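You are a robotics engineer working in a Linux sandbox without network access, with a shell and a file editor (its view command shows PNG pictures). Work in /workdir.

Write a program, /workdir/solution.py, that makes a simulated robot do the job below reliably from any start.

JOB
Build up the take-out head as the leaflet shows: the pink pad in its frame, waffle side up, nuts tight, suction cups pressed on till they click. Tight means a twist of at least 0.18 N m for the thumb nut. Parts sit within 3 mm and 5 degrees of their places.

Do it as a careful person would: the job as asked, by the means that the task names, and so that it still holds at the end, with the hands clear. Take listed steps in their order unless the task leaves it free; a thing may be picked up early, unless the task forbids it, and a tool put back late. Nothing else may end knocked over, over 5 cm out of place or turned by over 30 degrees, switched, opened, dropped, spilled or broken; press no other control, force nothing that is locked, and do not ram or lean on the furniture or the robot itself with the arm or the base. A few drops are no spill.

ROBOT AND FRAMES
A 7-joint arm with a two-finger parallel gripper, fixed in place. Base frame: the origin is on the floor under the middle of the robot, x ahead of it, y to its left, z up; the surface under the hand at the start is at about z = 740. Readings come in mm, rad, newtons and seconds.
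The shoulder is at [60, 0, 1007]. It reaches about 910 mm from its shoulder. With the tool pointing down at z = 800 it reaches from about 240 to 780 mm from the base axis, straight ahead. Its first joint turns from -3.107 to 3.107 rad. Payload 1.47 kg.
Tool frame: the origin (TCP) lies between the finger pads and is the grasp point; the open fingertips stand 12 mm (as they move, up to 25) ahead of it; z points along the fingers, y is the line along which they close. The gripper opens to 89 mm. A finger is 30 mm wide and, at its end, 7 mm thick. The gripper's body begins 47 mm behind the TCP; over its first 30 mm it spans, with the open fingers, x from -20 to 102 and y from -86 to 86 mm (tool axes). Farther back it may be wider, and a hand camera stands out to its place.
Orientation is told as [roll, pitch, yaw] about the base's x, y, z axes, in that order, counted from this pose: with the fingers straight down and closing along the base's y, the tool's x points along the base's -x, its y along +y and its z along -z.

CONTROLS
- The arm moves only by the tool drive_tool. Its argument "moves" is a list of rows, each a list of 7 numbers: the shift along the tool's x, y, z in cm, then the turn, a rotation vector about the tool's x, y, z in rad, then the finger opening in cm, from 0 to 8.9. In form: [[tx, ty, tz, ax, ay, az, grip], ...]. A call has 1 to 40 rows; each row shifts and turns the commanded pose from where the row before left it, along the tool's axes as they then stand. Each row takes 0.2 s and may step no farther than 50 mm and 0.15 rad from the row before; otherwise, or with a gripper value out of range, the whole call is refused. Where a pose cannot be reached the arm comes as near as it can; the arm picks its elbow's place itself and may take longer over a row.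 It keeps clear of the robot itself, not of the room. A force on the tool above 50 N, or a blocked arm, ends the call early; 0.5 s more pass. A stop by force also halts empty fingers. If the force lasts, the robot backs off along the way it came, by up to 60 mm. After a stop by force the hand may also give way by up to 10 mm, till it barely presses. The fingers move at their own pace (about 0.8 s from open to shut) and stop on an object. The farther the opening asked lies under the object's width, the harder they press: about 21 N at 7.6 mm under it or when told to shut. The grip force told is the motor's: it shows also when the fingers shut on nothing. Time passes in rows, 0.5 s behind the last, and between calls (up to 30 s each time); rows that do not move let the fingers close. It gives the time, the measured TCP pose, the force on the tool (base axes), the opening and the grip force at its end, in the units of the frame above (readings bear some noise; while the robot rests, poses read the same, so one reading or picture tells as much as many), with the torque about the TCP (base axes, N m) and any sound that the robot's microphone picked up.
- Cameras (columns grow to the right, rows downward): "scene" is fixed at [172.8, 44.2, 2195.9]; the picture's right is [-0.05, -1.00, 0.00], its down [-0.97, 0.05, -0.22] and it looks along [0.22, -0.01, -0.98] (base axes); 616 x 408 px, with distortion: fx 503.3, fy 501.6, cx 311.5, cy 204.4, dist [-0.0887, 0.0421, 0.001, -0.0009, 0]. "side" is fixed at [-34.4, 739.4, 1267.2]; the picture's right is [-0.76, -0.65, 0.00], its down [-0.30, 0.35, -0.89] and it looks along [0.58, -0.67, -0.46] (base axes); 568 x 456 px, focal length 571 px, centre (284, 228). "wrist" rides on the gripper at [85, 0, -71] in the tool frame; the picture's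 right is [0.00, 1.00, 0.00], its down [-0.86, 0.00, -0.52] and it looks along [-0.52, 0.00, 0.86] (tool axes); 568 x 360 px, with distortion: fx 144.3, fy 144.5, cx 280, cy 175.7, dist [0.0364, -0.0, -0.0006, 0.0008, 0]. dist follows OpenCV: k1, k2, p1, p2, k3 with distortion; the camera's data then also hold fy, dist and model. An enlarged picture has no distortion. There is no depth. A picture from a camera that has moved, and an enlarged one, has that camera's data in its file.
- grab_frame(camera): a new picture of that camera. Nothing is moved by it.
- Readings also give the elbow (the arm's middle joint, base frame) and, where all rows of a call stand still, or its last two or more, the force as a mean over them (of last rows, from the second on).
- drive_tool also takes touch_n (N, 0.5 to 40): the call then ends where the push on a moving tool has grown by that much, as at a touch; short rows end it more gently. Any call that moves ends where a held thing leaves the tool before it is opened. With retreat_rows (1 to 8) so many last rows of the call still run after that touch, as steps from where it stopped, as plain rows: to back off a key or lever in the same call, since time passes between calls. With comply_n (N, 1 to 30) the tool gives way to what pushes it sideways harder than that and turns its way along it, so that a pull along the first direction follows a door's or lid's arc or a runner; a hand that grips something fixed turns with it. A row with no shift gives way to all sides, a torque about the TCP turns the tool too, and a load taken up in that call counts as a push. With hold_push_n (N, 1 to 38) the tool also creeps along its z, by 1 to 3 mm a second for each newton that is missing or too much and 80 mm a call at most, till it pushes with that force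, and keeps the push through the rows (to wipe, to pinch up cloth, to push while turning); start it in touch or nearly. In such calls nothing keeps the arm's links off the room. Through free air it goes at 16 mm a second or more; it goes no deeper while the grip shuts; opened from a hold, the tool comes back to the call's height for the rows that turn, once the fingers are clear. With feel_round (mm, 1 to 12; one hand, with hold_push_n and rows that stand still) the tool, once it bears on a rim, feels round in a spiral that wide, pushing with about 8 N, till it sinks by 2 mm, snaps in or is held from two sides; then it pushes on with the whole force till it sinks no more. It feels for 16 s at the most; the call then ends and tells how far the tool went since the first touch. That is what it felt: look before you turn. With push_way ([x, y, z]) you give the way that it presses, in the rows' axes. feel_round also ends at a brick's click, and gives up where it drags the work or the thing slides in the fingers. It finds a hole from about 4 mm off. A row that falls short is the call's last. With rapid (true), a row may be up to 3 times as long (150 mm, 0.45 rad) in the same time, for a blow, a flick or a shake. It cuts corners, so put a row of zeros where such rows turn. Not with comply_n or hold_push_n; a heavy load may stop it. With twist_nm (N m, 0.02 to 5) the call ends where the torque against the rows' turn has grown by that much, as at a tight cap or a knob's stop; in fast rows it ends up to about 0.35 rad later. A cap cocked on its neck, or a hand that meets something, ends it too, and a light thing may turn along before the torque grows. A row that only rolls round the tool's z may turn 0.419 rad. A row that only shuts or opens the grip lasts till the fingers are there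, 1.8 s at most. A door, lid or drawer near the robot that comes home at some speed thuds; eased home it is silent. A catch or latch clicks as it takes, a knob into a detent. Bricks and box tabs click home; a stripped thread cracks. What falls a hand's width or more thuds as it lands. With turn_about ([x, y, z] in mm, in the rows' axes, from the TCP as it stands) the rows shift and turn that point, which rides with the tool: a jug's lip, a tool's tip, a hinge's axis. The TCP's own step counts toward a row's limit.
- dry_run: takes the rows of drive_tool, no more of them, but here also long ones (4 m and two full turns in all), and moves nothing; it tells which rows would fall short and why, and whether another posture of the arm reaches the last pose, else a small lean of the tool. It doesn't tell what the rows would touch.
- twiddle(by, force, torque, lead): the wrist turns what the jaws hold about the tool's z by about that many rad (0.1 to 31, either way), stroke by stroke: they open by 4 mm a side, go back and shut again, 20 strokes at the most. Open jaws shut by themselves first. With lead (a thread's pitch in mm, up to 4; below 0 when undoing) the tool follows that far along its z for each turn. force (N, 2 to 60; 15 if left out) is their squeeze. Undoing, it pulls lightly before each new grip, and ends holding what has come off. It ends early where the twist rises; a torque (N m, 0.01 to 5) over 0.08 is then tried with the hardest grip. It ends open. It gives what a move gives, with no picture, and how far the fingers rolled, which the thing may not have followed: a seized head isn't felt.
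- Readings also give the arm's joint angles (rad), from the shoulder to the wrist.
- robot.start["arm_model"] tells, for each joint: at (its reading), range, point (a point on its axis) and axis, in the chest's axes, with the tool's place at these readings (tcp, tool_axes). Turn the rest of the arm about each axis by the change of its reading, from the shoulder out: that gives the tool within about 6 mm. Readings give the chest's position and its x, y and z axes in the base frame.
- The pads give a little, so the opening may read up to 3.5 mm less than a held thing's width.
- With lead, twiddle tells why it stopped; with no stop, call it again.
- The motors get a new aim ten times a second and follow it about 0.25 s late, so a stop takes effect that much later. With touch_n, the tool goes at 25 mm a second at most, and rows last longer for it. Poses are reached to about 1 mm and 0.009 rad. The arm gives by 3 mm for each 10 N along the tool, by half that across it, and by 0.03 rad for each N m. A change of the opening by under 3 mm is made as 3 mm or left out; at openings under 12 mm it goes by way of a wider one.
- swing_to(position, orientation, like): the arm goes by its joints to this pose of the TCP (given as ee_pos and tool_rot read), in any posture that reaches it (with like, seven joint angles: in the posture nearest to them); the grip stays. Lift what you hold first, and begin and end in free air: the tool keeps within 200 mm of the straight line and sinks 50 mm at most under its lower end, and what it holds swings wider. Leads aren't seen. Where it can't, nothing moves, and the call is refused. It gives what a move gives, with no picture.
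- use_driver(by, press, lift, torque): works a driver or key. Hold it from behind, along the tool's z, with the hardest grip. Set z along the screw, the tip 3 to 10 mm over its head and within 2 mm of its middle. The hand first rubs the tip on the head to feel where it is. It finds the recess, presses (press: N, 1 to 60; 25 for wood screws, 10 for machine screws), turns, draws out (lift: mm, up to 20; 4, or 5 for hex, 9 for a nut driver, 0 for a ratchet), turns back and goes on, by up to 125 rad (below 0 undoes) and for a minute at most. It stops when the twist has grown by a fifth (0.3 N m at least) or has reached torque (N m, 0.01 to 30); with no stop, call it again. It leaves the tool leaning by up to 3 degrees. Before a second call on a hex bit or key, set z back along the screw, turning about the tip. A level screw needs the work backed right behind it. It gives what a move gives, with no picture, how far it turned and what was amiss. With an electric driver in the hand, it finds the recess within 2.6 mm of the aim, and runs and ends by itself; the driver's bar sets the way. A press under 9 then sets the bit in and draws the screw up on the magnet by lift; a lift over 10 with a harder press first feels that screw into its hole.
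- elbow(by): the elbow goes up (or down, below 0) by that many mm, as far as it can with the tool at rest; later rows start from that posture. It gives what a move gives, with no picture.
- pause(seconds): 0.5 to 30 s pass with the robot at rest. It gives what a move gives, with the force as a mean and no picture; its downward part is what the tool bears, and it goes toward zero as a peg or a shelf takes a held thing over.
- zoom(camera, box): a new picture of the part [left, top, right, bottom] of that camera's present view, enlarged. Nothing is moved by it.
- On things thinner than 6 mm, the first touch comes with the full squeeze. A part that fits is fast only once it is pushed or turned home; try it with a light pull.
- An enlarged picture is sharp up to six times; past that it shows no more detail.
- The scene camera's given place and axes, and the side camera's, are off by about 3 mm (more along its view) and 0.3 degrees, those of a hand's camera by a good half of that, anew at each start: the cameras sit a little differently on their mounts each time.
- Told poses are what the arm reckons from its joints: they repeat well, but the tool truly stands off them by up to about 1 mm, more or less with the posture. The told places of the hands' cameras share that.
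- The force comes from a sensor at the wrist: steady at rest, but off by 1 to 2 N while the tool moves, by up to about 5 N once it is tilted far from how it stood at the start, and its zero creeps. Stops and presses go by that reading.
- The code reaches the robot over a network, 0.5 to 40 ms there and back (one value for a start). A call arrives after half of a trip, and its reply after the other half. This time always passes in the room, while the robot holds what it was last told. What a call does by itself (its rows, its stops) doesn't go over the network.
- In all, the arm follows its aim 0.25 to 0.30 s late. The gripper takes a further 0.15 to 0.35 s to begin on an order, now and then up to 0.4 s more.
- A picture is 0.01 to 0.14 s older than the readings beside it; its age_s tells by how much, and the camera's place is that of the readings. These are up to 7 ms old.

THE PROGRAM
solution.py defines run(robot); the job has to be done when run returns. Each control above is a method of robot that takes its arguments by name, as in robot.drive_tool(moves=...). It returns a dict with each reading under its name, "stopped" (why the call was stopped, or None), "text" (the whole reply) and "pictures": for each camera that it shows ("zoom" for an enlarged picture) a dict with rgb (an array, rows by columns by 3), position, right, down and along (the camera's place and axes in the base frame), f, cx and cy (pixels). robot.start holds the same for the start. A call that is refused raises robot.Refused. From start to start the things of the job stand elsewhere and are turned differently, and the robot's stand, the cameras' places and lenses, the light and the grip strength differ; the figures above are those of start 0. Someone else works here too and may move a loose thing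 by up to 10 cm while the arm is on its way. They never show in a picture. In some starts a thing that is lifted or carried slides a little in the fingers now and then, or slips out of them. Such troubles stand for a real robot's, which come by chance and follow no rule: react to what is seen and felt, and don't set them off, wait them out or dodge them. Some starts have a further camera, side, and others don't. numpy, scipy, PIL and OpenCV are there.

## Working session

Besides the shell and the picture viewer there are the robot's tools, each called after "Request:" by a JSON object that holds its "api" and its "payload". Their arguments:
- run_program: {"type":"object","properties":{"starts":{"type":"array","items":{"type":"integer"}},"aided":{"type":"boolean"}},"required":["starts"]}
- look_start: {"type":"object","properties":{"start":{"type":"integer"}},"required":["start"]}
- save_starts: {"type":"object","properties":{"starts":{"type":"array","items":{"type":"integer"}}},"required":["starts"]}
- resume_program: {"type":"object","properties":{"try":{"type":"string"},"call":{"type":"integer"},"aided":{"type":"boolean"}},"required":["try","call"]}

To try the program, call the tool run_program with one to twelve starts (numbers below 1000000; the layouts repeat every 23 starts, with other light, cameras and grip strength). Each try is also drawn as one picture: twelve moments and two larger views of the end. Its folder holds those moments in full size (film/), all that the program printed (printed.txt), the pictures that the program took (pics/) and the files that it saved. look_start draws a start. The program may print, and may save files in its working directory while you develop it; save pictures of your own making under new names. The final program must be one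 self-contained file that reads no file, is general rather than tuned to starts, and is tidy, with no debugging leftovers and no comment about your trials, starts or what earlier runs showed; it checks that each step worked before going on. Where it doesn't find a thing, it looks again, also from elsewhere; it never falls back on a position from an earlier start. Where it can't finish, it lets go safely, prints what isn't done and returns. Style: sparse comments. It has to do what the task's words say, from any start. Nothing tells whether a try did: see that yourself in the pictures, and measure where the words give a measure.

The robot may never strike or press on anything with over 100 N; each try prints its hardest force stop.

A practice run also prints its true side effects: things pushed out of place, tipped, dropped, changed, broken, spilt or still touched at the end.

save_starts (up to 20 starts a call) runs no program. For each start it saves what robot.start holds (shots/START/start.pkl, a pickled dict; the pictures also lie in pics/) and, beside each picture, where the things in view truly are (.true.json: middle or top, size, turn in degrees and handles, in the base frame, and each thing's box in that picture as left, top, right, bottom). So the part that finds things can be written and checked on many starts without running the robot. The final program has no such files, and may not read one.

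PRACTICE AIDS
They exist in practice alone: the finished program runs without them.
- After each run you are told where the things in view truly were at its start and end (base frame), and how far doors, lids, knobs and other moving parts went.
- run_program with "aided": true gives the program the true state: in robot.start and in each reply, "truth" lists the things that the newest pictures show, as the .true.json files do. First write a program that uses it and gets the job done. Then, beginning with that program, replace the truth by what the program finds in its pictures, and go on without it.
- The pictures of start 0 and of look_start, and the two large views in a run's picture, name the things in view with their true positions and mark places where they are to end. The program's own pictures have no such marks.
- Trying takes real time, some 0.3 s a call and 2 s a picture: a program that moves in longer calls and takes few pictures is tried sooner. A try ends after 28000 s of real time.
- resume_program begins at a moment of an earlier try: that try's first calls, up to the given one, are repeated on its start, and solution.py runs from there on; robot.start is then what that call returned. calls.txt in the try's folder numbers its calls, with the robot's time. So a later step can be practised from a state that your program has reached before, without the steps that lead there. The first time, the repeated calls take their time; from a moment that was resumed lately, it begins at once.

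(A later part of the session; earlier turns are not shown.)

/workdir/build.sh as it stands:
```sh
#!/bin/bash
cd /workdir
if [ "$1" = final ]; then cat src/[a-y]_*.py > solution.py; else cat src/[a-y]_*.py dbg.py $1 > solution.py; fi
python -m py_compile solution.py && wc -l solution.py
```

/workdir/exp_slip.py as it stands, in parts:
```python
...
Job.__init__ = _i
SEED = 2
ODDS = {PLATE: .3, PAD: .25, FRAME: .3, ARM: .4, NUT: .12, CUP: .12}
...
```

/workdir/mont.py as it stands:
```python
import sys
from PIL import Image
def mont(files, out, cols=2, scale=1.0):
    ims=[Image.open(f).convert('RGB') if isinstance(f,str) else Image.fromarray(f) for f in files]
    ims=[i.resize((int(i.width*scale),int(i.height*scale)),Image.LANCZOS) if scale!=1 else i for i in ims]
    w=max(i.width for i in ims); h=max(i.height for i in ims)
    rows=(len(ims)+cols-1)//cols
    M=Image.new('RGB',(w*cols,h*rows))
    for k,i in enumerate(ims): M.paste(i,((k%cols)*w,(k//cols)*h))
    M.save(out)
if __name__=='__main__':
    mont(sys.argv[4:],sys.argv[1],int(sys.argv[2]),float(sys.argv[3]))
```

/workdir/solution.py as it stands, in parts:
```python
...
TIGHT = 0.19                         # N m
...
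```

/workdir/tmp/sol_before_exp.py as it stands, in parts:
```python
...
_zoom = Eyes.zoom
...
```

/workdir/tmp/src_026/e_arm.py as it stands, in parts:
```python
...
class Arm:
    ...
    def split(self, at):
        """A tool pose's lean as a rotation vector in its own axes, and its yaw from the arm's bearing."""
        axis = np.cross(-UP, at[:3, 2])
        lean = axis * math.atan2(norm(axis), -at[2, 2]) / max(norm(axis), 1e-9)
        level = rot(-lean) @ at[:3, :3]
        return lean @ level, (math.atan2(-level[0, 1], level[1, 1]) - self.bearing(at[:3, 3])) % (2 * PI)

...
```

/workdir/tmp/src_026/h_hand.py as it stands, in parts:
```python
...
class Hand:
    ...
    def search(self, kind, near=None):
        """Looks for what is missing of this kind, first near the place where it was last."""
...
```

View /workdir/tmp/a.png

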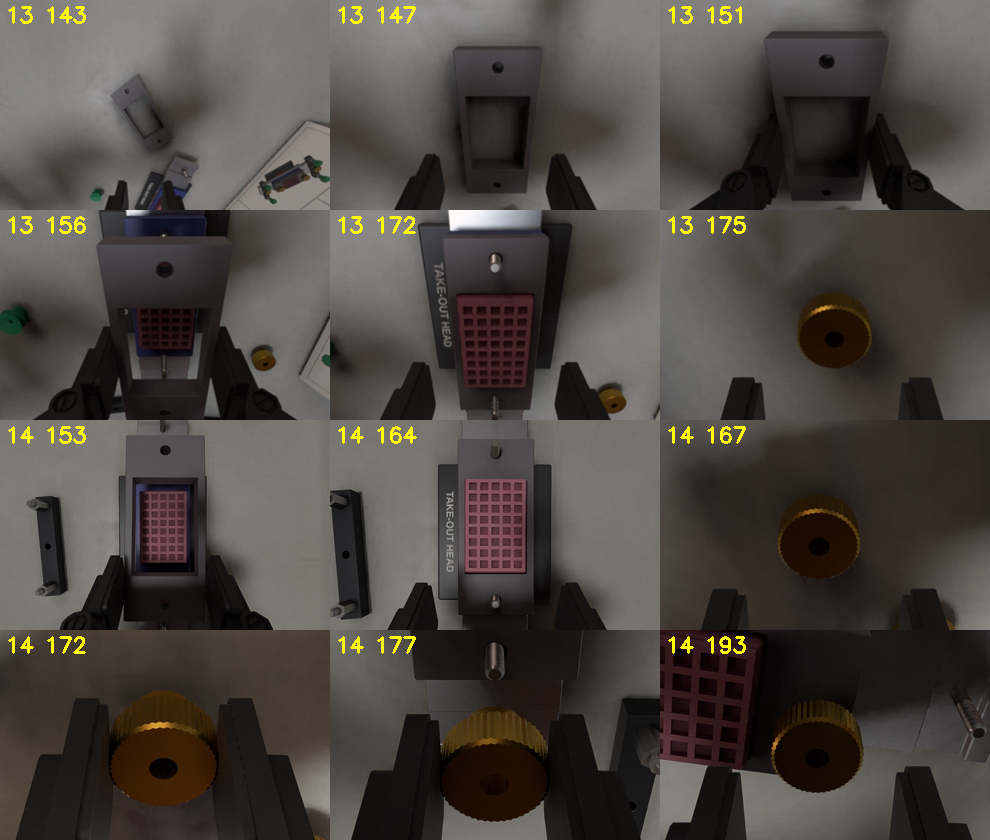

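```bash
cd /workdir && cat > t30.py <<'EOT'
import sys, glob, re
for f in sorted(glob.glob(f'runs/{sys.argv[1]}_start*/log.txt')):
    L = open(f).read().split('\n')
    print(f.split('/')[1], end=': ')
    for i, l in enumerate(L):
        if l.startswith('TIGHTEN') and l.endswith('True'):
            j = i - 1
            while L[j].startswith('  #'): j -= 1
            rows = [(re.search(r'dr (\d+)', x).group(1), float(re.search(r'Mz (\S+)', x).group(1)), float(re.search(r' g (\S+) (\S+)', x).group(1)), float(re.search(r' g (\S+) (\S+)', x).group(2))) for x in L[j + 1:i] if ' dr ' in x]
            tw = [r[1] for r in rows if r[0] == '3' and r[2] < 30]
            print('[n%d F%.0f top %s]' % (len(tw) // 6, max(r[3] for r in rows), ' '.join('%.2f' % t for t in sorted(tw)[-3:][::-1])), end=' ')
    print()
EOT
python t30.py 025; python t30.py 021; sed -n 1013,1024p runs/025_start24/log.txt | cut -c1-150
```

```text
025_start23: [n1 F28 top 0.29 0.23 0.21] [n1 F28 top 0.33 0.25 0.21] [n1 F28 top 0.28 0.28 0.18] [n1 F28 top 0.34 0.29 0.27] 
025_start24: [n1 F29 top 0.25 0.24 0.24] [n1 F28 top 0.28 0.25 0.17] [n1 F28 top 0.31 0.20 0.17] [n1 F28 top 0.28 0.26 0.23] 
025_start25: [n2 F29 top 0.28 0.26 0.20] [n1 F28 top 0.28 0.24 0.18] [n1 F28 top 0.28 0.26 0.24] [n1 F28 top 0.21 0.20 0.16] 
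025_start26: [n2 F22 top 0.26 0.24 0.20] [n1 F22 top 0.21 0.20 0.13] [n1 F22 top 0.25 0.25 0.22] [n1 F22 top 0.23 0.22 0.16] 
025_start27: [n1 F28 top 0.37 0.24 0.23] [n1 F28 top 0.29 0.25 0.20] [n1 F29 top 0.39 0.27 0.23] [n1 F28 top 0.28 0.27 0.23] 
025_start28: [n1 F28 top 0.29 0.25 0.19] [n1 F28 top 0.31 0.28 0.20] [n1 F29 top 0.27 0.23 0.14] [n1 F28 top 0.31 0.24 0.19] 
025_start29: [n1 F28 top 0.35 0.23 0.22] [n1 F28 top 0.34 0.27 0.20] [n1 F28 top 0.30 0.21 0.19] [n2 F28 top 0.32 0.27 0.22] 
025_start30: [n1 F22 top 0.27 0.20 0.18] [n1 F22 top 0.25 0.19 0.17] [n1 F22 top 0.27 0.26 0.21] [n1 F22 top 0.24 0.20 0.18] 
025_start31: [n1 F28 top 0.29 0.29 0.24] [n1 F29 top 0.32 0.26 0.26] [n1 F28 top 0.33 0.26 0.20] [n1 F28 top 0.27 0.25 0.22] 
025_start32: [n1 F28 top 0.34 0.24 0.23] [n1 F28 top 0.27 0.25 0.18] [n1 F28 top 0.28 0.25 0.19] [n1 F28 top 0.33 0.25 0.17] 
025_start33: [n1 F28 top 0.31 0.23 0.21] [n1 F28 top 0.40 0.25 0.21] [n1 F29 top 0.27 0.24 0.20] [n1 F28 top 0.35 0.25 0.25] 
025_start48: [n1 F28 top 0.23 0.21 0.20] [n1 F28 top 0.33 0.28 0.22] [n2 F28 top 0.32 0.28 0.24] [n1 F28 top 0.29 0.25 0.19] 
021_start24: [n1 F28 top 0.29 0.24 0.23] [n1 F29 top 0.30 0.29 0.22] [n1 F28 top 0.39 0.24 0.22] [n1 F28 top 0.29 0.29 0.22] 
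021_start28: [n1 F28 top 0.25 0.18 0.18] [n1 F28 top 0.28 0.24 0.24] 
021_start30: [n1 F22 top 0.27 0.25 0.19] [n2 F22 top 0.29 0.25 0.19] [n1 F22 top 0.26 0.20 0.17] [n1 F22 top 0.25 0.21 0.18] 
021_start32: [n1 F29 top 0.31 0.21 0.21] [n1 F28 top 0.30 0.25 0.22] [n1 F28 top 0.29 0.24 0.20] [n1 F28 top 0.27 0.26 0.20] 
021_start33: [n2 F28 top 0.35 0.28 0.26] [n2 F28 top 0.29 0.27 0.26] [n1 F28 top 0.27 0.22 0.18] [n1 F28 top 0.30 0.24 0.21] 
021_start34: [n1 F28 top 0.29 0.28 0.18] [n1 F28 top 0.29 0.29 0.22] [n1 F29 top 0.27 0.24 0.21] [n1 F28 top 0.35 0.28 0.16] 
021_start46: [n1 F23 top 0.24 0.22 0.15] [n1 F23 top 0.28 0.23 0.16] [n1 F23 top 0.23 0.22 0.16] [n2 F23 top 0.30 0.28 0.19] 
021_start48: [n1 F28 top 0.28 0.20 0.19] [n1 F28 top 0.30 0.23 0.22] 
021_start49: [n1 F25 top 0.28 0.26 0.23] [n1 F25 top 0.26 0.24 0.19] [n1 F26 top 0.27 0.26 0.21] [n1 F25 top 0.32 0.21 0.16] 
021_start50: [n1 F28 top 0.36 0.28 0.26] [n1 F28 top 0.40 0.31 0.25] [n1 F28 top 0.33 0.31 0.29] [n1 F28 top 0.37 0.29 0.26] 
021_start53: [n1 F28 top 0.28 0.22 0.19] [n1 F28 top 0.32 0.27 0.21] [n1 F28 top 0.30 0.23 0.19] [n3 F28 top 0.28 0.21 0.20] 
021_start54: [n1 F25 top 0.27 0.20 0.17] [n1 F25 top 0.25 0.23 0.15] [n1 F25 top 0.25 0.24 0.21] [n1 F25 top 0.30 0.21 0.19] 
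NUT_HEIGHT <thumb nut [619.8 -33.1 798.5 y1.570 l0.000]> [619.4 -33.2 798.2 y1.570 l0.000] -> 0.29
  #727 dr 1  t1336 619.1 -32.2 835.4 | 0.0 0.0 -1.0 F -0.2 -0.1 0.0 Mz -0.01 g 34.7 0.0 q3 0.33  
  #728 dr 2  t1337 619.8 -32.9 834.4 | -0.0 0.0 -1.0 F 0.2 -0.6 -0.1 Mz 0.05 g 25.5 27.5 q3 0.33  
  #729 dr 3  t1339 619.6 -32.6 834.3 | -0.0 0.0 -1.14 F -0.1 -0.5 0.6 Mz 0.24 g 26.0 28.0 q3 0.3  
  #730 dr 3  t1340 619.7 -32.9 834.4 | 0.0 0.0 -1.3 F 2.7 0.9 0.1 Mz 0.12 g 25.5 28.1 q3 0.28  
  #731 dr 3  t1341 619.8 -33.3 834.6 | -0.0 -0.0 -1.45 F 0.0 0.5 0.2 Mz 0.25 g 25.3 27.9 q3 0.25  
  #732 dr 3  t1342 619.6 -33.8 834.6 | -0.0 -0.0 -1.59 F 1.8 0.5 0.3 Mz 0.24 g 26.0 27.9 q3 0.23  
  #733 dr 3  t1343 619.5 -33.0 834.4 | 0.0 0.0 -1.75 F 2.7 0.9 0.3 Mz 0.17 g 26.0 28.7 q3 0.2  
  #734 dr 3  t1345 619.2 -33.7 834.6 | 0.0 0.0 -1.91 F 1.1 -0.4 -0.8 Mz -0.04 g 25.3 28.0 q3 0.18  
  #735 dr 2  t1348 619.7 -32.8 835.7 | 0.0 0.0 -1.91 F 0.3 -0.1 0.5 Mz -0.02 g 34.5 0.0 q3 0.18  
  #736 dr 7  t1350 619.1 -32.9 835.1 | -0.0 -0.0 -1.0 F 0.0 -0.1 0.2 Mz -0.01 g 34.5 0.1 q3 0.33  
TIGHTEN [619.4 -33.2 798.2 y1.570 l0.000] [619.4 -33.2 834.6 y2.141 l0.000] -> True
```

```bash
cd /workdir && python ed.py <<'EOT'
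@@ job
        """Turns the nut on, the fingers slipping round it, till it has twice borne the twist; False if it still runs."""
==
        """Turns the nut on, the fingers slipping round it, till it has twice borne the twist; False if it still runs.

        The first strokes ask for a margin, which a weak grip may not reach.
        """
@@ job
            if not seated or sorted(twists)[-2] >= TIGHT:
==
            if not seated or sorted(twists)[-2] >= TIGHT + max(0, 0.05 - 0.01 * stroke):
EOT
sed -n '/def tighten/,/def plug/p' src/i_job.py; ./build.sh final && python t21.py | grep -v "unused local"; mkdir -p tmp/src_027 && cp src/*.py tmp/src_027/ && cp runs/026_start12/solution.py tmp/solution_026.py; python -c "print([(s, s % 23) for s in range(1012, 1024)])"
```

```text
edited 2
    def tighten(self, seat, tool):
        """Turns the nut on, the fingers slipping round it, till it has twice borne the twist; False if it still runs.

        The first strokes ask for a margin, which a weak grip may not reach.
        """
        arm, twists = self.arm, []
        for stroke in range(12):
            self.go(tool)
            zero = arm.twist
            arm.grip(0)
            for angle in np.arange(6) * 0.15 + stroke % 3 * 0.04:
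                self.expect(arm.drive([seat @ flat(yaw=-angle - 0.05 * k) @ inverse(seat) @ tool for k in (1, 2, 3)]))
                twists.append(arm.twist - zero)
            arm.grip(NUT.width + SPARE)
            seated = max(twists[-6:]) > TIGHT / 2
            if not seated or sorted(twists)[-2] >= TIGHT + max(0, 0.05 - 0.01 * stroke):
                break
        else:
            print(f"The fingers slip round a nut at {max(twists):.2f} N m; it may not be tight.")
        self.go(tool)
        return seated

    def plug(self, seat):
1794 solution.py
unused globals ['run']
unused methods/attrs set()
unknown attrs {'parked', '_replace', 'tools', 'CELL'}
[(1012, 0), (1013, 1), (1014, 2), (1015, 3), (1016, 4), (1017, 5), (1018, 6), (1019, 7), (1020, 8), (1021, 9), (1022, 10), (1023, 11)]
```

Request:
{"api": "run_program", "payload": {"starts": [1012,1013,1014,1015,1016,1017,1018,1019,1020,1021,1022,1023]}}

```text
start 1012: the program ran to its end; ended at 1136 s after 686 calls; force stops 0; side effects: none; picture: runs/027_start1012/film.png
truly, at the start (base frame, mm): backing plate middle [369.0, 247.0, 746.0], turned 30.0 degrees; pink waffle pad middle [527.0, 234.0, 753.0], turned -27.0 degrees; pad frame middle [651.0, 389.0, 747.0], turned 108.0 degrees; cup arm middle [459.0, 24.0, 759.0], turned 163.0 degrees; cup arm middle [843.0, -218.0, 759.0], turned 175.0 degrees; thumb nut middle [552.0, -314.0, 749.0], turned 105.0 degrees; suction cup middle [732.0, 96.0, 751.0], turned 1.0 degrees; thumb nut middle [493.0, -106.0, 749.0], turned -20.0 degrees; suction cup middle [642.0, -158.0, 751.0], turned -175.0 degrees; thumb nut middle [510.0, -208.0, 749.0], turned 112.0 degrees; suction cup middle [320.0, -74.0, 751.0], turned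 -172.0 degrees; thumb nut middle [571.0, -401.0, 749.0], turned 73.0 degrees; suction cup middle [749.0, -274.0, 751.0], turned 73.0 degrees
truly, at the end (base frame, mm): backing plate middle [620.0, 20.0, 778.0], turned -90.0 degrees; pink waffle pad middle [620.0, 20.0, 793.0], turned -90.0 degrees; pad frame middle [620.0, 19.0, 791.0], turned 90.0 degrees; cup arm middle [620.0, -88.0, 787.0], turned 90.0 degrees; cup arm middle [621.0, 128.0, 787.0], turned 90.0 degrees; thumb nut middle [620.0, -88.0, 791.0], turned 109.0 degrees; suction cup middle [668.0, -88.0, 809.0], turned -15.0 degrees; thumb nut middle [620.0, -33.0, 807.0], turned -31.0 degrees; suction cup middle [572.0, -88.0, 809.0], turned -174.0 degrees; thumb nut middle [620.0, 73.0, 807.0], turned 98.0 degrees; suction cup middle [573.0, 128.0, 809.0], turned -157.0 degrees; thumb nut middle [620.0, 128.0, 791.0], turned 96.0 degrees; suction cup middle [669.0, 128.0, 809.0], turned 132.0 degrees
Trouble: the cup arm wasn't where it had been.
The take-out head is built.

start 1013: the program ran to its end; ended at 987 s after 622 calls; force stops 0; side effects: none; picture: runs/027_start1013/film.png
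truly, at the start (base frame, mm): backing plate middle [424.0, 230.0, 746.0], turned 35.0 degrees; pink waffle pad middle [592.0, 339.0, 753.0], turned -179.0 degrees; pad frame middle [690.0, 207.0, 747.0], turned -130.0 degrees; cup arm middle [441.0, -62.0, 759.0], turned 69.0 degrees; cup arm middle [499.0, 79.0, 759.0], turned 171.0 degrees; thumb nut middle [595.0, -121.0, 749.0], turned -9.0 degrees; suction cup middle [755.0, 88.0, 751.0], turned -17.0 degrees; thumb nut middle [482.0, -342.0, 749.0], turned 74.0 degrees; suction cup middle [608.0, -403.0, 751.0], turned -38.0 degrees; thumb nut middle [609.0, -187.0, 749.0], turned 69.0 degrees; suction cup middle [479.0, -155.0, 751.0], turned -36.0 degrees; thumb nut middle [733.0, -364.0, 749.0], turned 164.0 degrees; suction cup middle [742.0, -126.0, 751.0], turned -114.0 degrees
truly, at the end (base frame, mm): backing plate middle [620.0, 20.0, 778.0], turned 90.0 degrees; pink waffle pad middle [621.0, 20.0, 793.0], turned 90.0 degrees; pad frame middle [620.0, 20.0, 791.0], turned -90.0 degrees; cup arm middle [621.0, -88.0, 787.0], turned 90.0 degrees; cup arm middle [621.0, 128.0, 787.0], turned 90.0 degrees; thumb nut middle [620.0, -33.0, 807.0], turned -2.0 degrees; suction cup middle [573.0, 128.0, 809.0], turned -32.0 degrees; thumb nut middle [620.0, -88.0, 791.0], turned 73.0 degrees; suction cup middle [669.0, 128.0, 809.0], turned 7.0 degrees; thumb nut middle [620.0, 73.0, 807.0], turned 37.0 degrees; suction cup middle [573.0, -88.0, 809.0], turned -21.0 degrees; thumb nut middle [620.0, 128.0, 791.0], turned 171.0 degrees; suction cup middle [669.0, -88.0, 809.0], turned -114.0 degrees
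The take-out head is built.

start 1014: the program ran to its end; ended at 1082 s after 665 calls; force stops 0; side effects: none; picture: runs/027_start1014/film.png
truly, at the start (base frame, mm): backing plate middle [455.0, 171.0, 746.0], turned -161.0 degrees; pink waffle pad middle [495.0, 274.0, 753.0], turned -8.0 degrees; pad frame middle [645.0, 595.0, 747.0], turned 75.0 degrees; cup arm middle [701.0, 76.0, 759.0], turned -15.0 degrees; cup arm middle [513.0, -49.0, 759.0], turned 0.0 degrees; thumb nut middle [638.0, -200.0, 749.0], turned 99.0 degrees; suction cup middle [778.0, 97.0, 751.0], turned -110.0 degrees; thumb nut middle [668.0, -102.0, 749.0], turned -29.0 degrees; suction cup middle [751.0, -36.0, 751.0], turned 98.0 degrees; thumb nut middle [545.0, 77.0, 749.0], turned 86.0 degrees; suction cup middle [697.0, -207.0, 751.0], turned -62.0 degrees; thumb nut middle [422.0, 76.0, 749.0], turned -150.0 degrees; suction cup middle [761.0, 162.0, 751.0], turned -155.0 degrees
truly, at the end (base frame, mm): backing plate middle [620.0, 220.0, 778.0], turned -90.0 degrees; pink waffle pad middle [620.0, 220.0, 793.0], turned -90.0 degrees; pad frame middle [620.0, 220.0, 791.0], turned 90.0 degrees; cup arm middle [621.0, 328.0, 787.0], turned -90.0 degrees; cup arm middle [621.0, 112.0, 787.0], turned -90.0 degrees; thumb nut middle [620.0, 328.0, 791.0], turned 123.0 degrees; suction cup middle [669.0, 111.0, 809.0], turned -155.0 degrees; thumb nut middle [620.0, 112.0, 791.0], turned -37.0 degrees; suction cup middle [573.0, 328.0, 809.0], turned 128.0 degrees; thumb nut middle [620.0, 167.0, 807.0], turned 81.0 degrees; suction cup middle [669.0, 328.0, 809.0], turned -32.0 degrees; thumb nut middle [620.0, 273.0, 807.0], turned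 153.0 degrees; suction cup middle [573.0, 112.0, 809.0], turned -171.0 degrees
The take-out head is built.

start 1015: the program ran to its end; ended at 1126 s after 688 calls; force stops 0; side effects: none; picture: runs/027_start1015/film.png
truly, at the start (base frame, mm): backing plate middle [446.0, 336.0, 746.0], turned -161.0 degrees; pink waffle pad middle [732.0, 294.0, 753.0], turned 149.0 degrees; pad frame middle [651.0, 429.0, 747.0], turned -38.0 degrees; cup arm middle [734.0, 83.0, 759.0], turned -99.0 degrees; cup arm middle [352.0, -89.0, 759.0], turned -47.0 degrees; thumb nut middle [439.0, 97.0, 749.0], turned -42.0 degrees; suction cup middle [564.0, 32.0, 751.0], turned -123.0 degrees; thumb nut middle [545.0, 130.0, 749.0], turned -15.0 degrees; suction cup middle [562.0, -123.0, 751.0], turned -11.0 degrees; thumb nut middle [500.0, 235.0, 749.0], turned 3.0 degrees; suction cup middle [708.0, -111.0, 751.0], turned -34.0 degrees; thumb nut middle [530.0, -184.0, 749.0], turned 19.0 degrees; suction cup middle [722.0, -5.0, 751.0], turned -164.0 degrees
truly, at the end (base frame, mm): backing plate middle [620.0, 220.0, 778.0], turned -90.0 degrees; pink waffle pad middle [620.0, 220.0, 793.0], turned 90.0 degrees; pad frame middle [620.0, 220.0, 791.0], turned 90.0 degrees; cup arm middle [621.0, 112.0, 787.0], turned -90.0 degrees; cup arm middle [621.0, 328.0, 787.0], turned -90.0 degrees; thumb nut middle [620.0, 112.0, 791.0], turned -65.0 degrees; suction cup middle [573.0, 112.0, 809.0], turned -123.0 degrees; thumb nut middle [620.0, 167.0, 807.0], turned -25.0 degrees; suction cup middle [573.0, 328.0, 809.0], turned 19.0 degrees; thumb nut middle [620.0, 273.0, 807.0], turned -70.0 degrees; suction cup middle [669.0,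 328.0, 809.0], turned -4.0 degrees; thumb nut middle [620.0, 328.0, 791.0], turned 40.0 degrees; suction cup middle [669.0, 111.0, 809.0], turned -164.0 degrees
Trouble: the cup arm wasn't where it had been.
The take-out head is built.

start 1016: the program ran to its end; ended at 1088 s after 687 calls; force stops 0; side effects: none; picture: runs/027_start1016/film.png
truly, at the start (base frame, mm): backing plate middle [401.0, 457.0, 746.0], turned -27.0 degrees; pink waffle pad middle [749.0, 298.0, 753.0], turned -110.0 degrees; pad frame middle [604.0, 584.0, 747.0], turned 78.0 degrees; cup arm middle [510.0, 186.0, 759.0], turned -116.0 degrees; cup arm middle [554.0, 108.0, 759.0], turned 95.0 degrees; thumb nut middle [579.0, 20.0, 749.0], turned -172.0 degrees; suction cup middle [656.0, -69.0, 751.0], turned -120.0 degrees; thumb nut middle [527.0, -46.0, 749.0], turned -132.0 degrees; suction cup middle [510.0, 53.0, 751.0], turned 31.0 degrees; thumb nut middle [675.0, 170.0, 749.0], turned -152.0 degrees; suction cup middle [388.0, 219.0, 751.0], turned -1.0 degrees; thumb nut middle [610.0, -217.0, 749.0], turned 27.0 degrees; suction cup middle [664.0, -123.0, 751.0], turned -19.0 degrees
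truly, at the end (base frame, mm): backing plate middle [621.0, 270.0, 778.0], turned -90.0 degrees; pink waffle pad middle [621.0, 270.0, 793.0], turned -90.0 degrees; pad frame middle [621.0, 270.0, 791.0], turned 90.0 degrees; cup arm middle [619.0, 378.0, 787.0], turned -90.0 degrees; cup arm middle [621.0, 162.0, 787.0], turned 90.0 degrees; thumb nut middle [620.0, 323.0, 807.0], turned 146.0 degrees; suction cup middle [669.0, 162.0, 809.0], turned -105.0 degrees; thumb nut middle [620.0, 162.0, 791.0], turned -138.0 degrees; suction cup middle [573.0, 162.0, 809.0], turned 16.0 degrees; thumb nut middle [620.0, 217.0, 807.0], turned -87.0 degrees; suction cup middle [667.0, 377.0, 809.0], turned 74.0 degrees; thumb nut middle [620.0, 378.0, 791.0], turned 47.0 degrees; suction cup middle [571.0, 378.0, 809.0], turned 27.0 degrees
Trouble: the pad frame wasn't where it had been.
The take-out head is built.

start 1017: the program ran to its end; ended at 1130 s after 707 calls; force stops 0; side effects: none; picture: runs/027_start1017/film.png
truly, at the start (base frame, mm): backing plate middle [445.0, 442.0, 746.0], turned 73.0 degrees; pink waffle pad middle [592.0, 539.0, 753.0], turned 165.0 degrees; pad frame middle [435.0, 606.0, 747.0], turned -137.0 degrees; cup arm middle [488.0, 279.0, 759.0], turned -141.0 degrees; cup arm middle [834.0, 34.0, 759.0], turned -34.0 degrees; thumb nut middle [546.0, 3.0, 749.0], turned -81.0 degrees; suction cup middle [773.0, -58.0, 751.0], turned -38.0 degrees; thumb nut middle [726.0, 64.0, 749.0], turned 88.0 degrees; suction cup middle [609.0, 174.0, 751.0], turned -125.0 degrees; thumb nut middle [479.0, 113.0, 749.0], turned -62.0 degrees; suction cup middle [499.0, -141.0, 751.0], turned 12.0 degrees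; thumb nut middle [548.0, -163.0, 749.0], turned -174.0 degrees; suction cup middle [646.0, 109.0, 751.0], turned 90.0 degrees
truly, at the end (base frame, mm): backing plate middle [620.0, 320.0, 778.0], turned 90.0 degrees; pink waffle pad middle [621.0, 320.0, 793.0], turned -90.0 degrees; pad frame middle [621.0, 320.0, 791.0], turned -90.0 degrees; cup arm middle [621.0, 212.0, 787.0], turned -90.0 degrees; cup arm middle [621.0, 428.0, 787.0], turned -90.0 degrees; thumb nut middle [620.0, 212.0, 791.0], turned -91.0 degrees; suction cup middle [573.0, 212.0, 809.0], turned 7.0 degrees; thumb nut middle [620.0, 373.0, 807.0], turned 51.0 degrees; suction cup middle [669.0, 428.0, 809.0], turned 179.0 degrees; thumb nut middle [620.0, 267.0, 807.0], turned -75.0 degrees; suction cup middle [573.0, 428.0, 809.0], turned 71.0 degrees; thumb nut middle [620.0, 428.0, 791.0], turned -150.0 degrees; suction cup middle [669.0, 212.0, 809.0], turned 75.0 degrees
Trouble: the suction cup wasn't where it had been.
The take-out head is built.

start 1018: the program ran to its end; ended at 999 s after 631 calls; force stops 0; side effects: none; picture: runs/027_start1018/film.png
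truly, at the start (base frame, mm): backing plate middle [462.0, 198.0, 746.0], turned 67.0 degrees; pink waffle pad middle [687.0, 317.0, 753.0], turned -46.0 degrees; pad frame middle [479.0, 453.0, 747.0], turned -84.0 degrees; cup arm middle [550.0, -106.0, 759.0], turned 76.0 degrees; cup arm middle [601.0, -231.0, 759.0], turned -169.0 degrees; thumb nut middle [742.0, 58.0, 749.0], turned 71.0 degrees; suction cup middle [721.0, -57.0, 751.0], turned 65.0 degrees; thumb nut middle [387.0, -232.0, 749.0], turned 15.0 degrees; suction cup middle [577.0, 23.0, 751.0], turned -151.0 degrees; thumb nut middle [662.0, 33.0, 749.0], turned 157.0 degrees; suction cup middle [721.0, -134.0, 751.0], turned 102.0 degrees; thumb nut middle [467.0, -235.0, 749.0], turned 104.0 degrees; suction cup middle [674.0, -239.0, 751.0], turned 12.0 degrees
truly, at the end (base frame, mm): backing plate middle [620.0, 170.0, 778.0], turned 90.0 degrees; pink waffle pad middle [620.0, 170.0, 793.0], turned -90.0 degrees; pad frame middle [621.0, 170.0, 791.0], turned -90.0 degrees; cup arm middle [621.0, 62.0, 787.0], turned 90.0 degrees; cup arm middle [621.0, 278.0, 787.0], turned -90.0 degrees; thumb nut middle [620.0, 223.0, 807.0], turned 32.0 degrees; suction cup middle [669.0, 62.0, 809.0], turned 50.0 degrees; thumb nut middle [620.0, 278.0, 791.0], turned 48.0 degrees; suction cup middle [573.0, 62.0, 809.0], turned -151.0 degrees; thumb nut middle [620.0, 117.0, 807.0], turned 88.0 degrees; suction cup middle [669.0, 278.0, 809.0], turned 117.0 degrees; thumb nut middle [620.0, 62.0, 791.0], turned 116.0 degrees; suction cup middle [573.0, 278.0, 809.0], turned 57.0 degrees
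The take-out head is built.

start 1019: the program ran to its end; ended at 996 s after 646 calls; force stops 0; side effects: none; picture: runs/027_start1019/film.png
truly, at the start (base frame, mm): backing plate middle [594.0, 332.0, 746.0], turned -100.0 degrees; pink waffle pad middle [494.0, 307.0, 753.0], turned -105.0 degrees; pad frame middle [816.0, 377.0, 747.0], turned 10.0 degrees; cup arm middle [549.0, -40.0, 759.0], turned -95.0 degrees; cup arm middle [490.0, -205.0, 759.0], turned -93.0 degrees; thumb nut middle [500.0, 179.0, 749.0], turned -107.0 degrees; suction cup middle [579.0, -312.0, 751.0], turned -58.0 degrees; thumb nut middle [538.0, 21.0, 749.0], turned -113.0 degrees; suction cup middle [490.0, -132.0, 751.0], turned 13.0 degrees; thumb nut middle [434.0, 14.0, 749.0], turned 146.0 degrees; suction cup middle [767.0, -140.0, 751.0], turned 14.0 degrees; thumb nut middle [571.0, -122.0, 749.0], turned -19.0 degrees; suction cup middle [763.0, -261.0, 751.0], turned 77.0 degrees
truly, at the end (base frame, mm): backing plate middle [620.0, 120.0, 778.0], turned -90.0 degrees; pink waffle pad middle [620.0, 120.0, 793.0], turned -90.0 degrees; pad frame middle [620.0, 120.0, 791.0], turned -90.0 degrees; cup arm middle [621.0, 12.0, 787.0], turned -90.0 degrees; cup arm middle [621.0, 228.0, 787.0], turned -90.0 degrees; thumb nut middle [620.0, 173.0, 807.0], turned -167.0 degrees; suction cup middle [669.0, 227.0, 809.0], turned 2.0 degrees; thumb nut middle [620.0, 67.0, 807.0], turned -122.0 degrees; suction cup middle [573.0, 12.0, 809.0], turned 29.0 degrees; thumb nut middle [620.0, 228.0, 791.0], turned 138.0 degrees; suction cup middle [669.0, 11.0, 809.0], turned 14.0 degrees; thumb nut middle [620.0, 12.0, 791.0], turned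 -31.0 degrees; suction cup middle [573.0, 228.0, 809.0], turned 137.0 degrees
The take-out head is built.

start 1020: the program ran to its end; ended at 1095 s after 659 calls; force stops 0; side effects: none; picture: runs/027_start1020/film.png
truly, at the start (base frame, mm): backing plate middle [732.0, 271.0, 746.0], turned -72.0 degrees; pink waffle pad middle [507.0, 362.0, 753.0], turned 176.0 degrees; pad frame middle [606.0, 534.0, 747.0], turned -105.0 degrees; cup arm middle [607.0, -275.0, 759.0], turned -58.0 degrees; cup arm middle [424.0, 265.0, 759.0], turned -2.0 degrees; thumb nut middle [428.0, -246.0, 749.0], turned 158.0 degrees; suction cup middle [652.0, 32.0, 751.0], turned -149.0 degrees; thumb nut middle [772.0, -52.0, 749.0], turned 39.0 degrees; suction cup middle [530.0, -139.0, 751.0], turned 67.0 degrees; thumb nut middle [557.0, 87.0, 749.0], turned 70.0 degrees; suction cup middle [525.0, -55.0, 751.0], turned 25.0 degrees; thumb nut middle [691.0, -139.0, 749.0], turned -140.0 degrees; suction cup middle [653.0, -78.0, 751.0], turned 150.0 degrees
truly, at the end (base frame, mm): backing plate middle [620.0, 220.0, 778.0], turned -90.0 degrees; pink waffle pad middle [620.0, 220.0, 793.0], turned 90.0 degrees; pad frame middle [620.0, 220.0, 791.0], turned -90.0 degrees; cup arm middle [620.0, 328.0, 787.0], turned -90.0 degrees; cup arm middle [620.0, 112.0, 787.0], turned -90.0 degrees; thumb nut middle [620.0, 328.0, 791.0], turned -171.0 degrees; suction cup middle [572.0, 112.0, 809.0], turned -149.0 degrees; thumb nut middle [620.0, 273.0, 807.0], turned 0.0 degrees; suction cup middle [668.0, 328.0, 809.0], turned 114.0 degrees; thumb nut middle [620.0, 167.0, 807.0], turned 89.0 degrees; suction cup middle [572.0,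 328.0, 809.0], turned 55.0 degrees; thumb nut middle [620.0, 112.0, 791.0], turned -135.0 degrees; suction cup middle [668.0, 111.0, 809.0], turned 150.0 degrees
Trouble: the suction cup wasn't where it had been.
The take-out head is built.

start 1021: the program ran to its end; ended at 1052 s after 648 calls; force stops 0; side effects: none; picture: runs/027_start1021/film.png
truly, at the start (base frame, mm): backing plate middle [494.0, 436.0, 746.0], turned 134.0 degrees; pink waffle pad middle [632.0, 393.0, 753.0], turned 75.0 degrees; pad frame middle [783.0, 438.0, 747.0], turned 39.0 degrees; cup arm middle [582.0, -156.0, 759.0], turned 93.0 degrees; cup arm middle [776.0, -183.0, 759.0], turned -171.0 degrees; thumb nut middle [743.0, 27.0, 749.0], turned 118.0 degrees; suction cup middle [750.0, 277.0, 751.0], turned 7.0 degrees; thumb nut middle [689.0, -127.0, 749.0], turned -148.0 degrees; suction cup middle [745.0, 132.0, 751.0], turned 29.0 degrees; thumb nut middle [423.0, -154.0, 749.0], turned -62.0 degrees; suction cup middle [470.0, -239.0, 751.0], turned 81.0 degrees; thumb nut middle [439.0, -44.0, 749.0], turned 14.0 degrees; suction cup middle [568.0, 95.0, 751.0], turned -160.0 degrees
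truly, at the end (base frame, mm): backing plate middle [671.0, 170.0, 778.0], turned 90.0 degrees; pink waffle pad middle [670.0, 170.0, 793.0], turned 90.0 degrees; pad frame middle [670.0, 171.0, 791.0], turned 90.0 degrees; cup arm middle [670.0, 62.0, 787.0], turned 90.0 degrees; cup arm middle [671.0, 278.0, 787.0], turned -90.0 degrees; thumb nut middle [670.0, 117.0, 807.0], turned 109.0 degrees; suction cup middle [719.0, 278.0, 809.0], turned -99.0 degrees; thumb nut middle [670.0, 223.0, 807.0], turned -173.0 degrees; suction cup middle [718.0, 62.0, 809.0], turned 30.0 degrees; thumb nut middle [670.0, 278.0, 791.0], turned -49.0 degrees; suction cup middle [623.0, 278.0, 809.0], turned 141.0 degrees; thumb nut middle [670.0, 62.0, 791.0], turned 4.0 degrees; suction cup middle [622.0, 62.0, 809.0], turned -176.0 degrees
Trouble: the cup arm wasn't where it had been.
The take-out head is built.

start 1022: the program ran to its end; ended at 1090 s after 692 calls; force stops 0; side effects: none; picture: runs/027_start1022/film.png
truly, at the start (base frame, mm): backing plate middle [561.0, 110.0, 746.0], turned -76.0 degrees; pink waffle pad middle [405.0, 52.0, 753.0], turned -76.0 degrees; pad frame middle [688.0, 199.0, 747.0], turned -178.0 degrees; cup arm middle [674.0, -255.0, 759.0], turned -98.0 degrees; cup arm middle [790.0, -451.0, 759.0], turned 54.0 degrees; thumb nut middle [382.0, -209.0, 749.0], turned 125.0 degrees; suction cup middle [759.0, -5.0, 751.0], turned -114.0 degrees; thumb nut middle [702.0, -340.0, 749.0], turned 108.0 degrees; suction cup middle [556.0, -175.0, 751.0], turned -77.0 degrees; thumb nut middle [412.0, -432.0, 749.0], turned 132.0 degrees; suction cup middle [584.0, -419.0, 751.0], turned -12.0 degrees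; thumb nut middle [439.0, -150.0, 749.0], turned 14.0 degrees; suction cup middle [488.0, -313.0, 751.0], turned -13.0 degrees
truly, at the end (base frame, mm): backing plate middle [620.0, -80.0, 778.0], turned -90.0 degrees; pink waffle pad middle [621.0, -81.0, 793.0], turned -90.0 degrees; pad frame middle [620.0, -80.0, 791.0], turned 90.0 degrees; cup arm middle [620.0, -188.0, 787.0], turned -90.0 degrees; cup arm middle [620.0, 28.0, 787.0], turned 90.0 degrees; thumb nut middle [620.0, -27.0, 807.0], turned 111.0 degrees; suction cup middle [668.0, -188.0, 809.0], turned -129.0 degrees; thumb nut middle [620.0, -188.0, 791.0], turned 158.0 degrees; suction cup middle [572.0, -188.0, 809.0], turned -109.0 degrees; thumb nut middle [620.0, 28.0, 791.0], turned 152.0 degrees; suction cup middle [572.0, 28.0, 809.0], turned 33.0 degrees; thumb nut middle [620.0, -133.0, 807.0], turned 2.0 degrees; suction cup middle [668.0, 28.0, 809.0], turned 31.0 degrees
Trouble: the pad frame slipped out of the fingers.
The take-out head is built.

start 1023: the program ran to its end; ended at 953 s after 608 calls; force stops 0; side effects: none; picture: runs/027_start1023/film.png
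truly, at the start (base frame, mm): backing plate middle [724.0, 263.0, 746.0], turned -78.0 degrees; pink waffle pad middle [533.0, 363.0, 753.0], turned 164.0 degrees; pad frame middle [639.0, 495.0, 747.0], turned -128.0 degrees; cup arm middle [454.0, -253.0, 759.0], turned -152.0 degrees; cup arm middle [514.0, 246.0, 759.0], turned 46.0 degrees; thumb nut middle [659.0, 98.0, 749.0], turned -111.0 degrees; suction cup middle [584.0, -47.0, 751.0], turned 12.0 degrees; thumb nut middle [568.0, -282.0, 749.0], turned 179.0 degrees; suction cup middle [491.0, 150.0, 751.0], turned -106.0 degrees; thumb nut middle [716.0, -96.0, 749.0], turned 125.0 degrees; suction cup middle [609.0, 23.0, 751.0], turned -100.0 degrees; thumb nut middle [473.0, 103.0, 749.0], turned 105.0 degrees; suction cup middle [418.0, -72.0, 751.0], turned 72.0 degrees
truly, at the end (base frame, mm): backing plate middle [620.0, 220.0, 778.0], turned -90.0 degrees; pink waffle pad middle [620.0, 220.0, 793.0], turned 90.0 degrees; pad frame middle [621.0, 220.0, 791.0], turned 90.0 degrees; cup arm middle [620.0, 328.0, 787.0], turned -90.0 degrees; cup arm middle [620.0, 112.0, 787.0], turned -90.0 degrees; thumb nut middle [620.0, 167.0, 807.0], turned 145.0 degrees; suction cup middle [668.0, 328.0, 809.0], turned 43.0 degrees; thumb nut middle [620.0, 328.0, 791.0], turned -150.0 degrees; suction cup middle [572.0, 112.0, 809.0], turned -117.0 degrees; thumb nut middle [620.0, 112.0, 791.0], turned 114.0 degrees; suction cup middle [668.0, 112.0, 809.0], turned -84.0 degrees; thumb nut middle [620.0, 273.0, 807.0], turned 61.0 degrees; suction cup middle [572.0, 328.0, 809.0], turned 102.0 degrees
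The take-out head is built.
```

```bash
cd /workdir; cp solution.py tmp/solution_027.py; cat > t28.py <<'EOT'
import sys, glob, numpy as np, cv2
from PIL import Image
from mont import mont
run = sys.argv[1]
ims = []
for s in sys.argv[2:]:
    files = sorted(glob.glob(f'runs/{run}_start{s}/pics/*_zoom.png'), key=lambda f: int(f.split('/')[-1].split('_')[0]))
    best, pick = 0, files[-1]
    for f in files[len(files) * 2 // 5:]:
        im = np.array(Image.open(f).convert('RGB')).astype(np.float32)
        hsv = cv2.cvtColor(im / 255, cv2.COLOR_RGB2HSV)
        n = (((hsv[..., 0] - 320) % 360 < 38) & (hsv[..., 1] > .38) & (hsv[..., 2] > .12)).sum()
        g = ((np.abs(hsv[..., 0] - 40) < 14) & (hsv[..., 1] > .7) & (hsv[..., 2] > .12)).sum()
        if n * (g > 800) > best: best, pick = n, f
    im = np.array(Image.open(pick).convert('RGB').resize((300, 190)))
    cv2.putText(im, s, (5, 22), 0, 0.7, (255, 255, 0), 2)
    ims.append(im)
mont(ims, 'tmp/a.png', 4)
EOT
python t28.py 027 $(seq 1012 1023)
```

```text
(no output)
```

View /workdir/tmp/a.png

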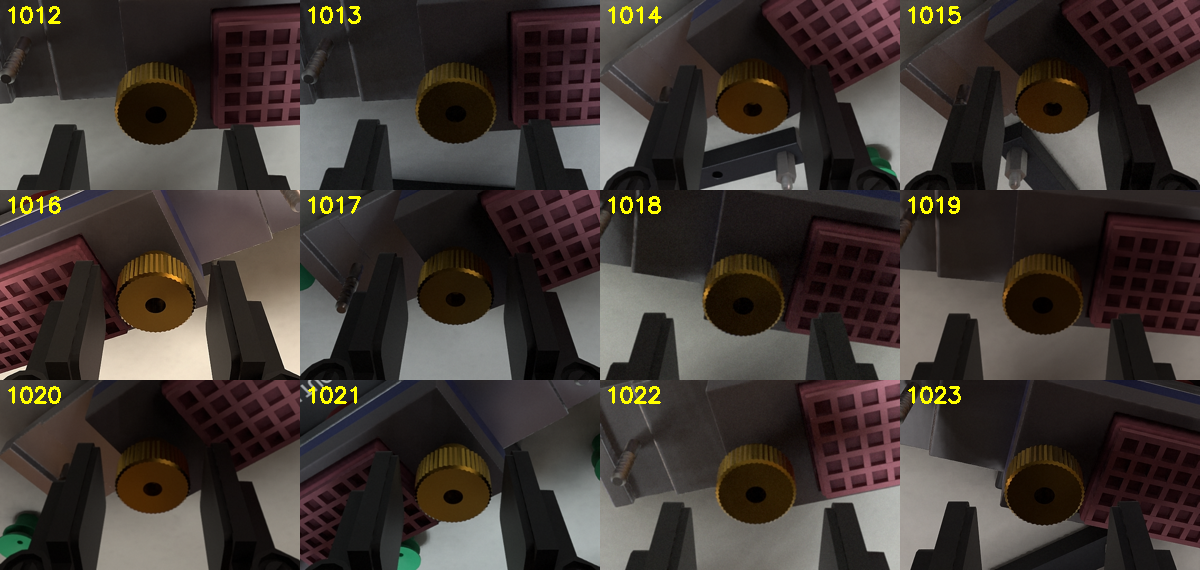

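```bash
cd /workdir && sed -i 's/^SEED = 2/SEED = 3/' exp_slip.py && ./build.sh exp_slip.py
```

```text
1887 solution.py
```

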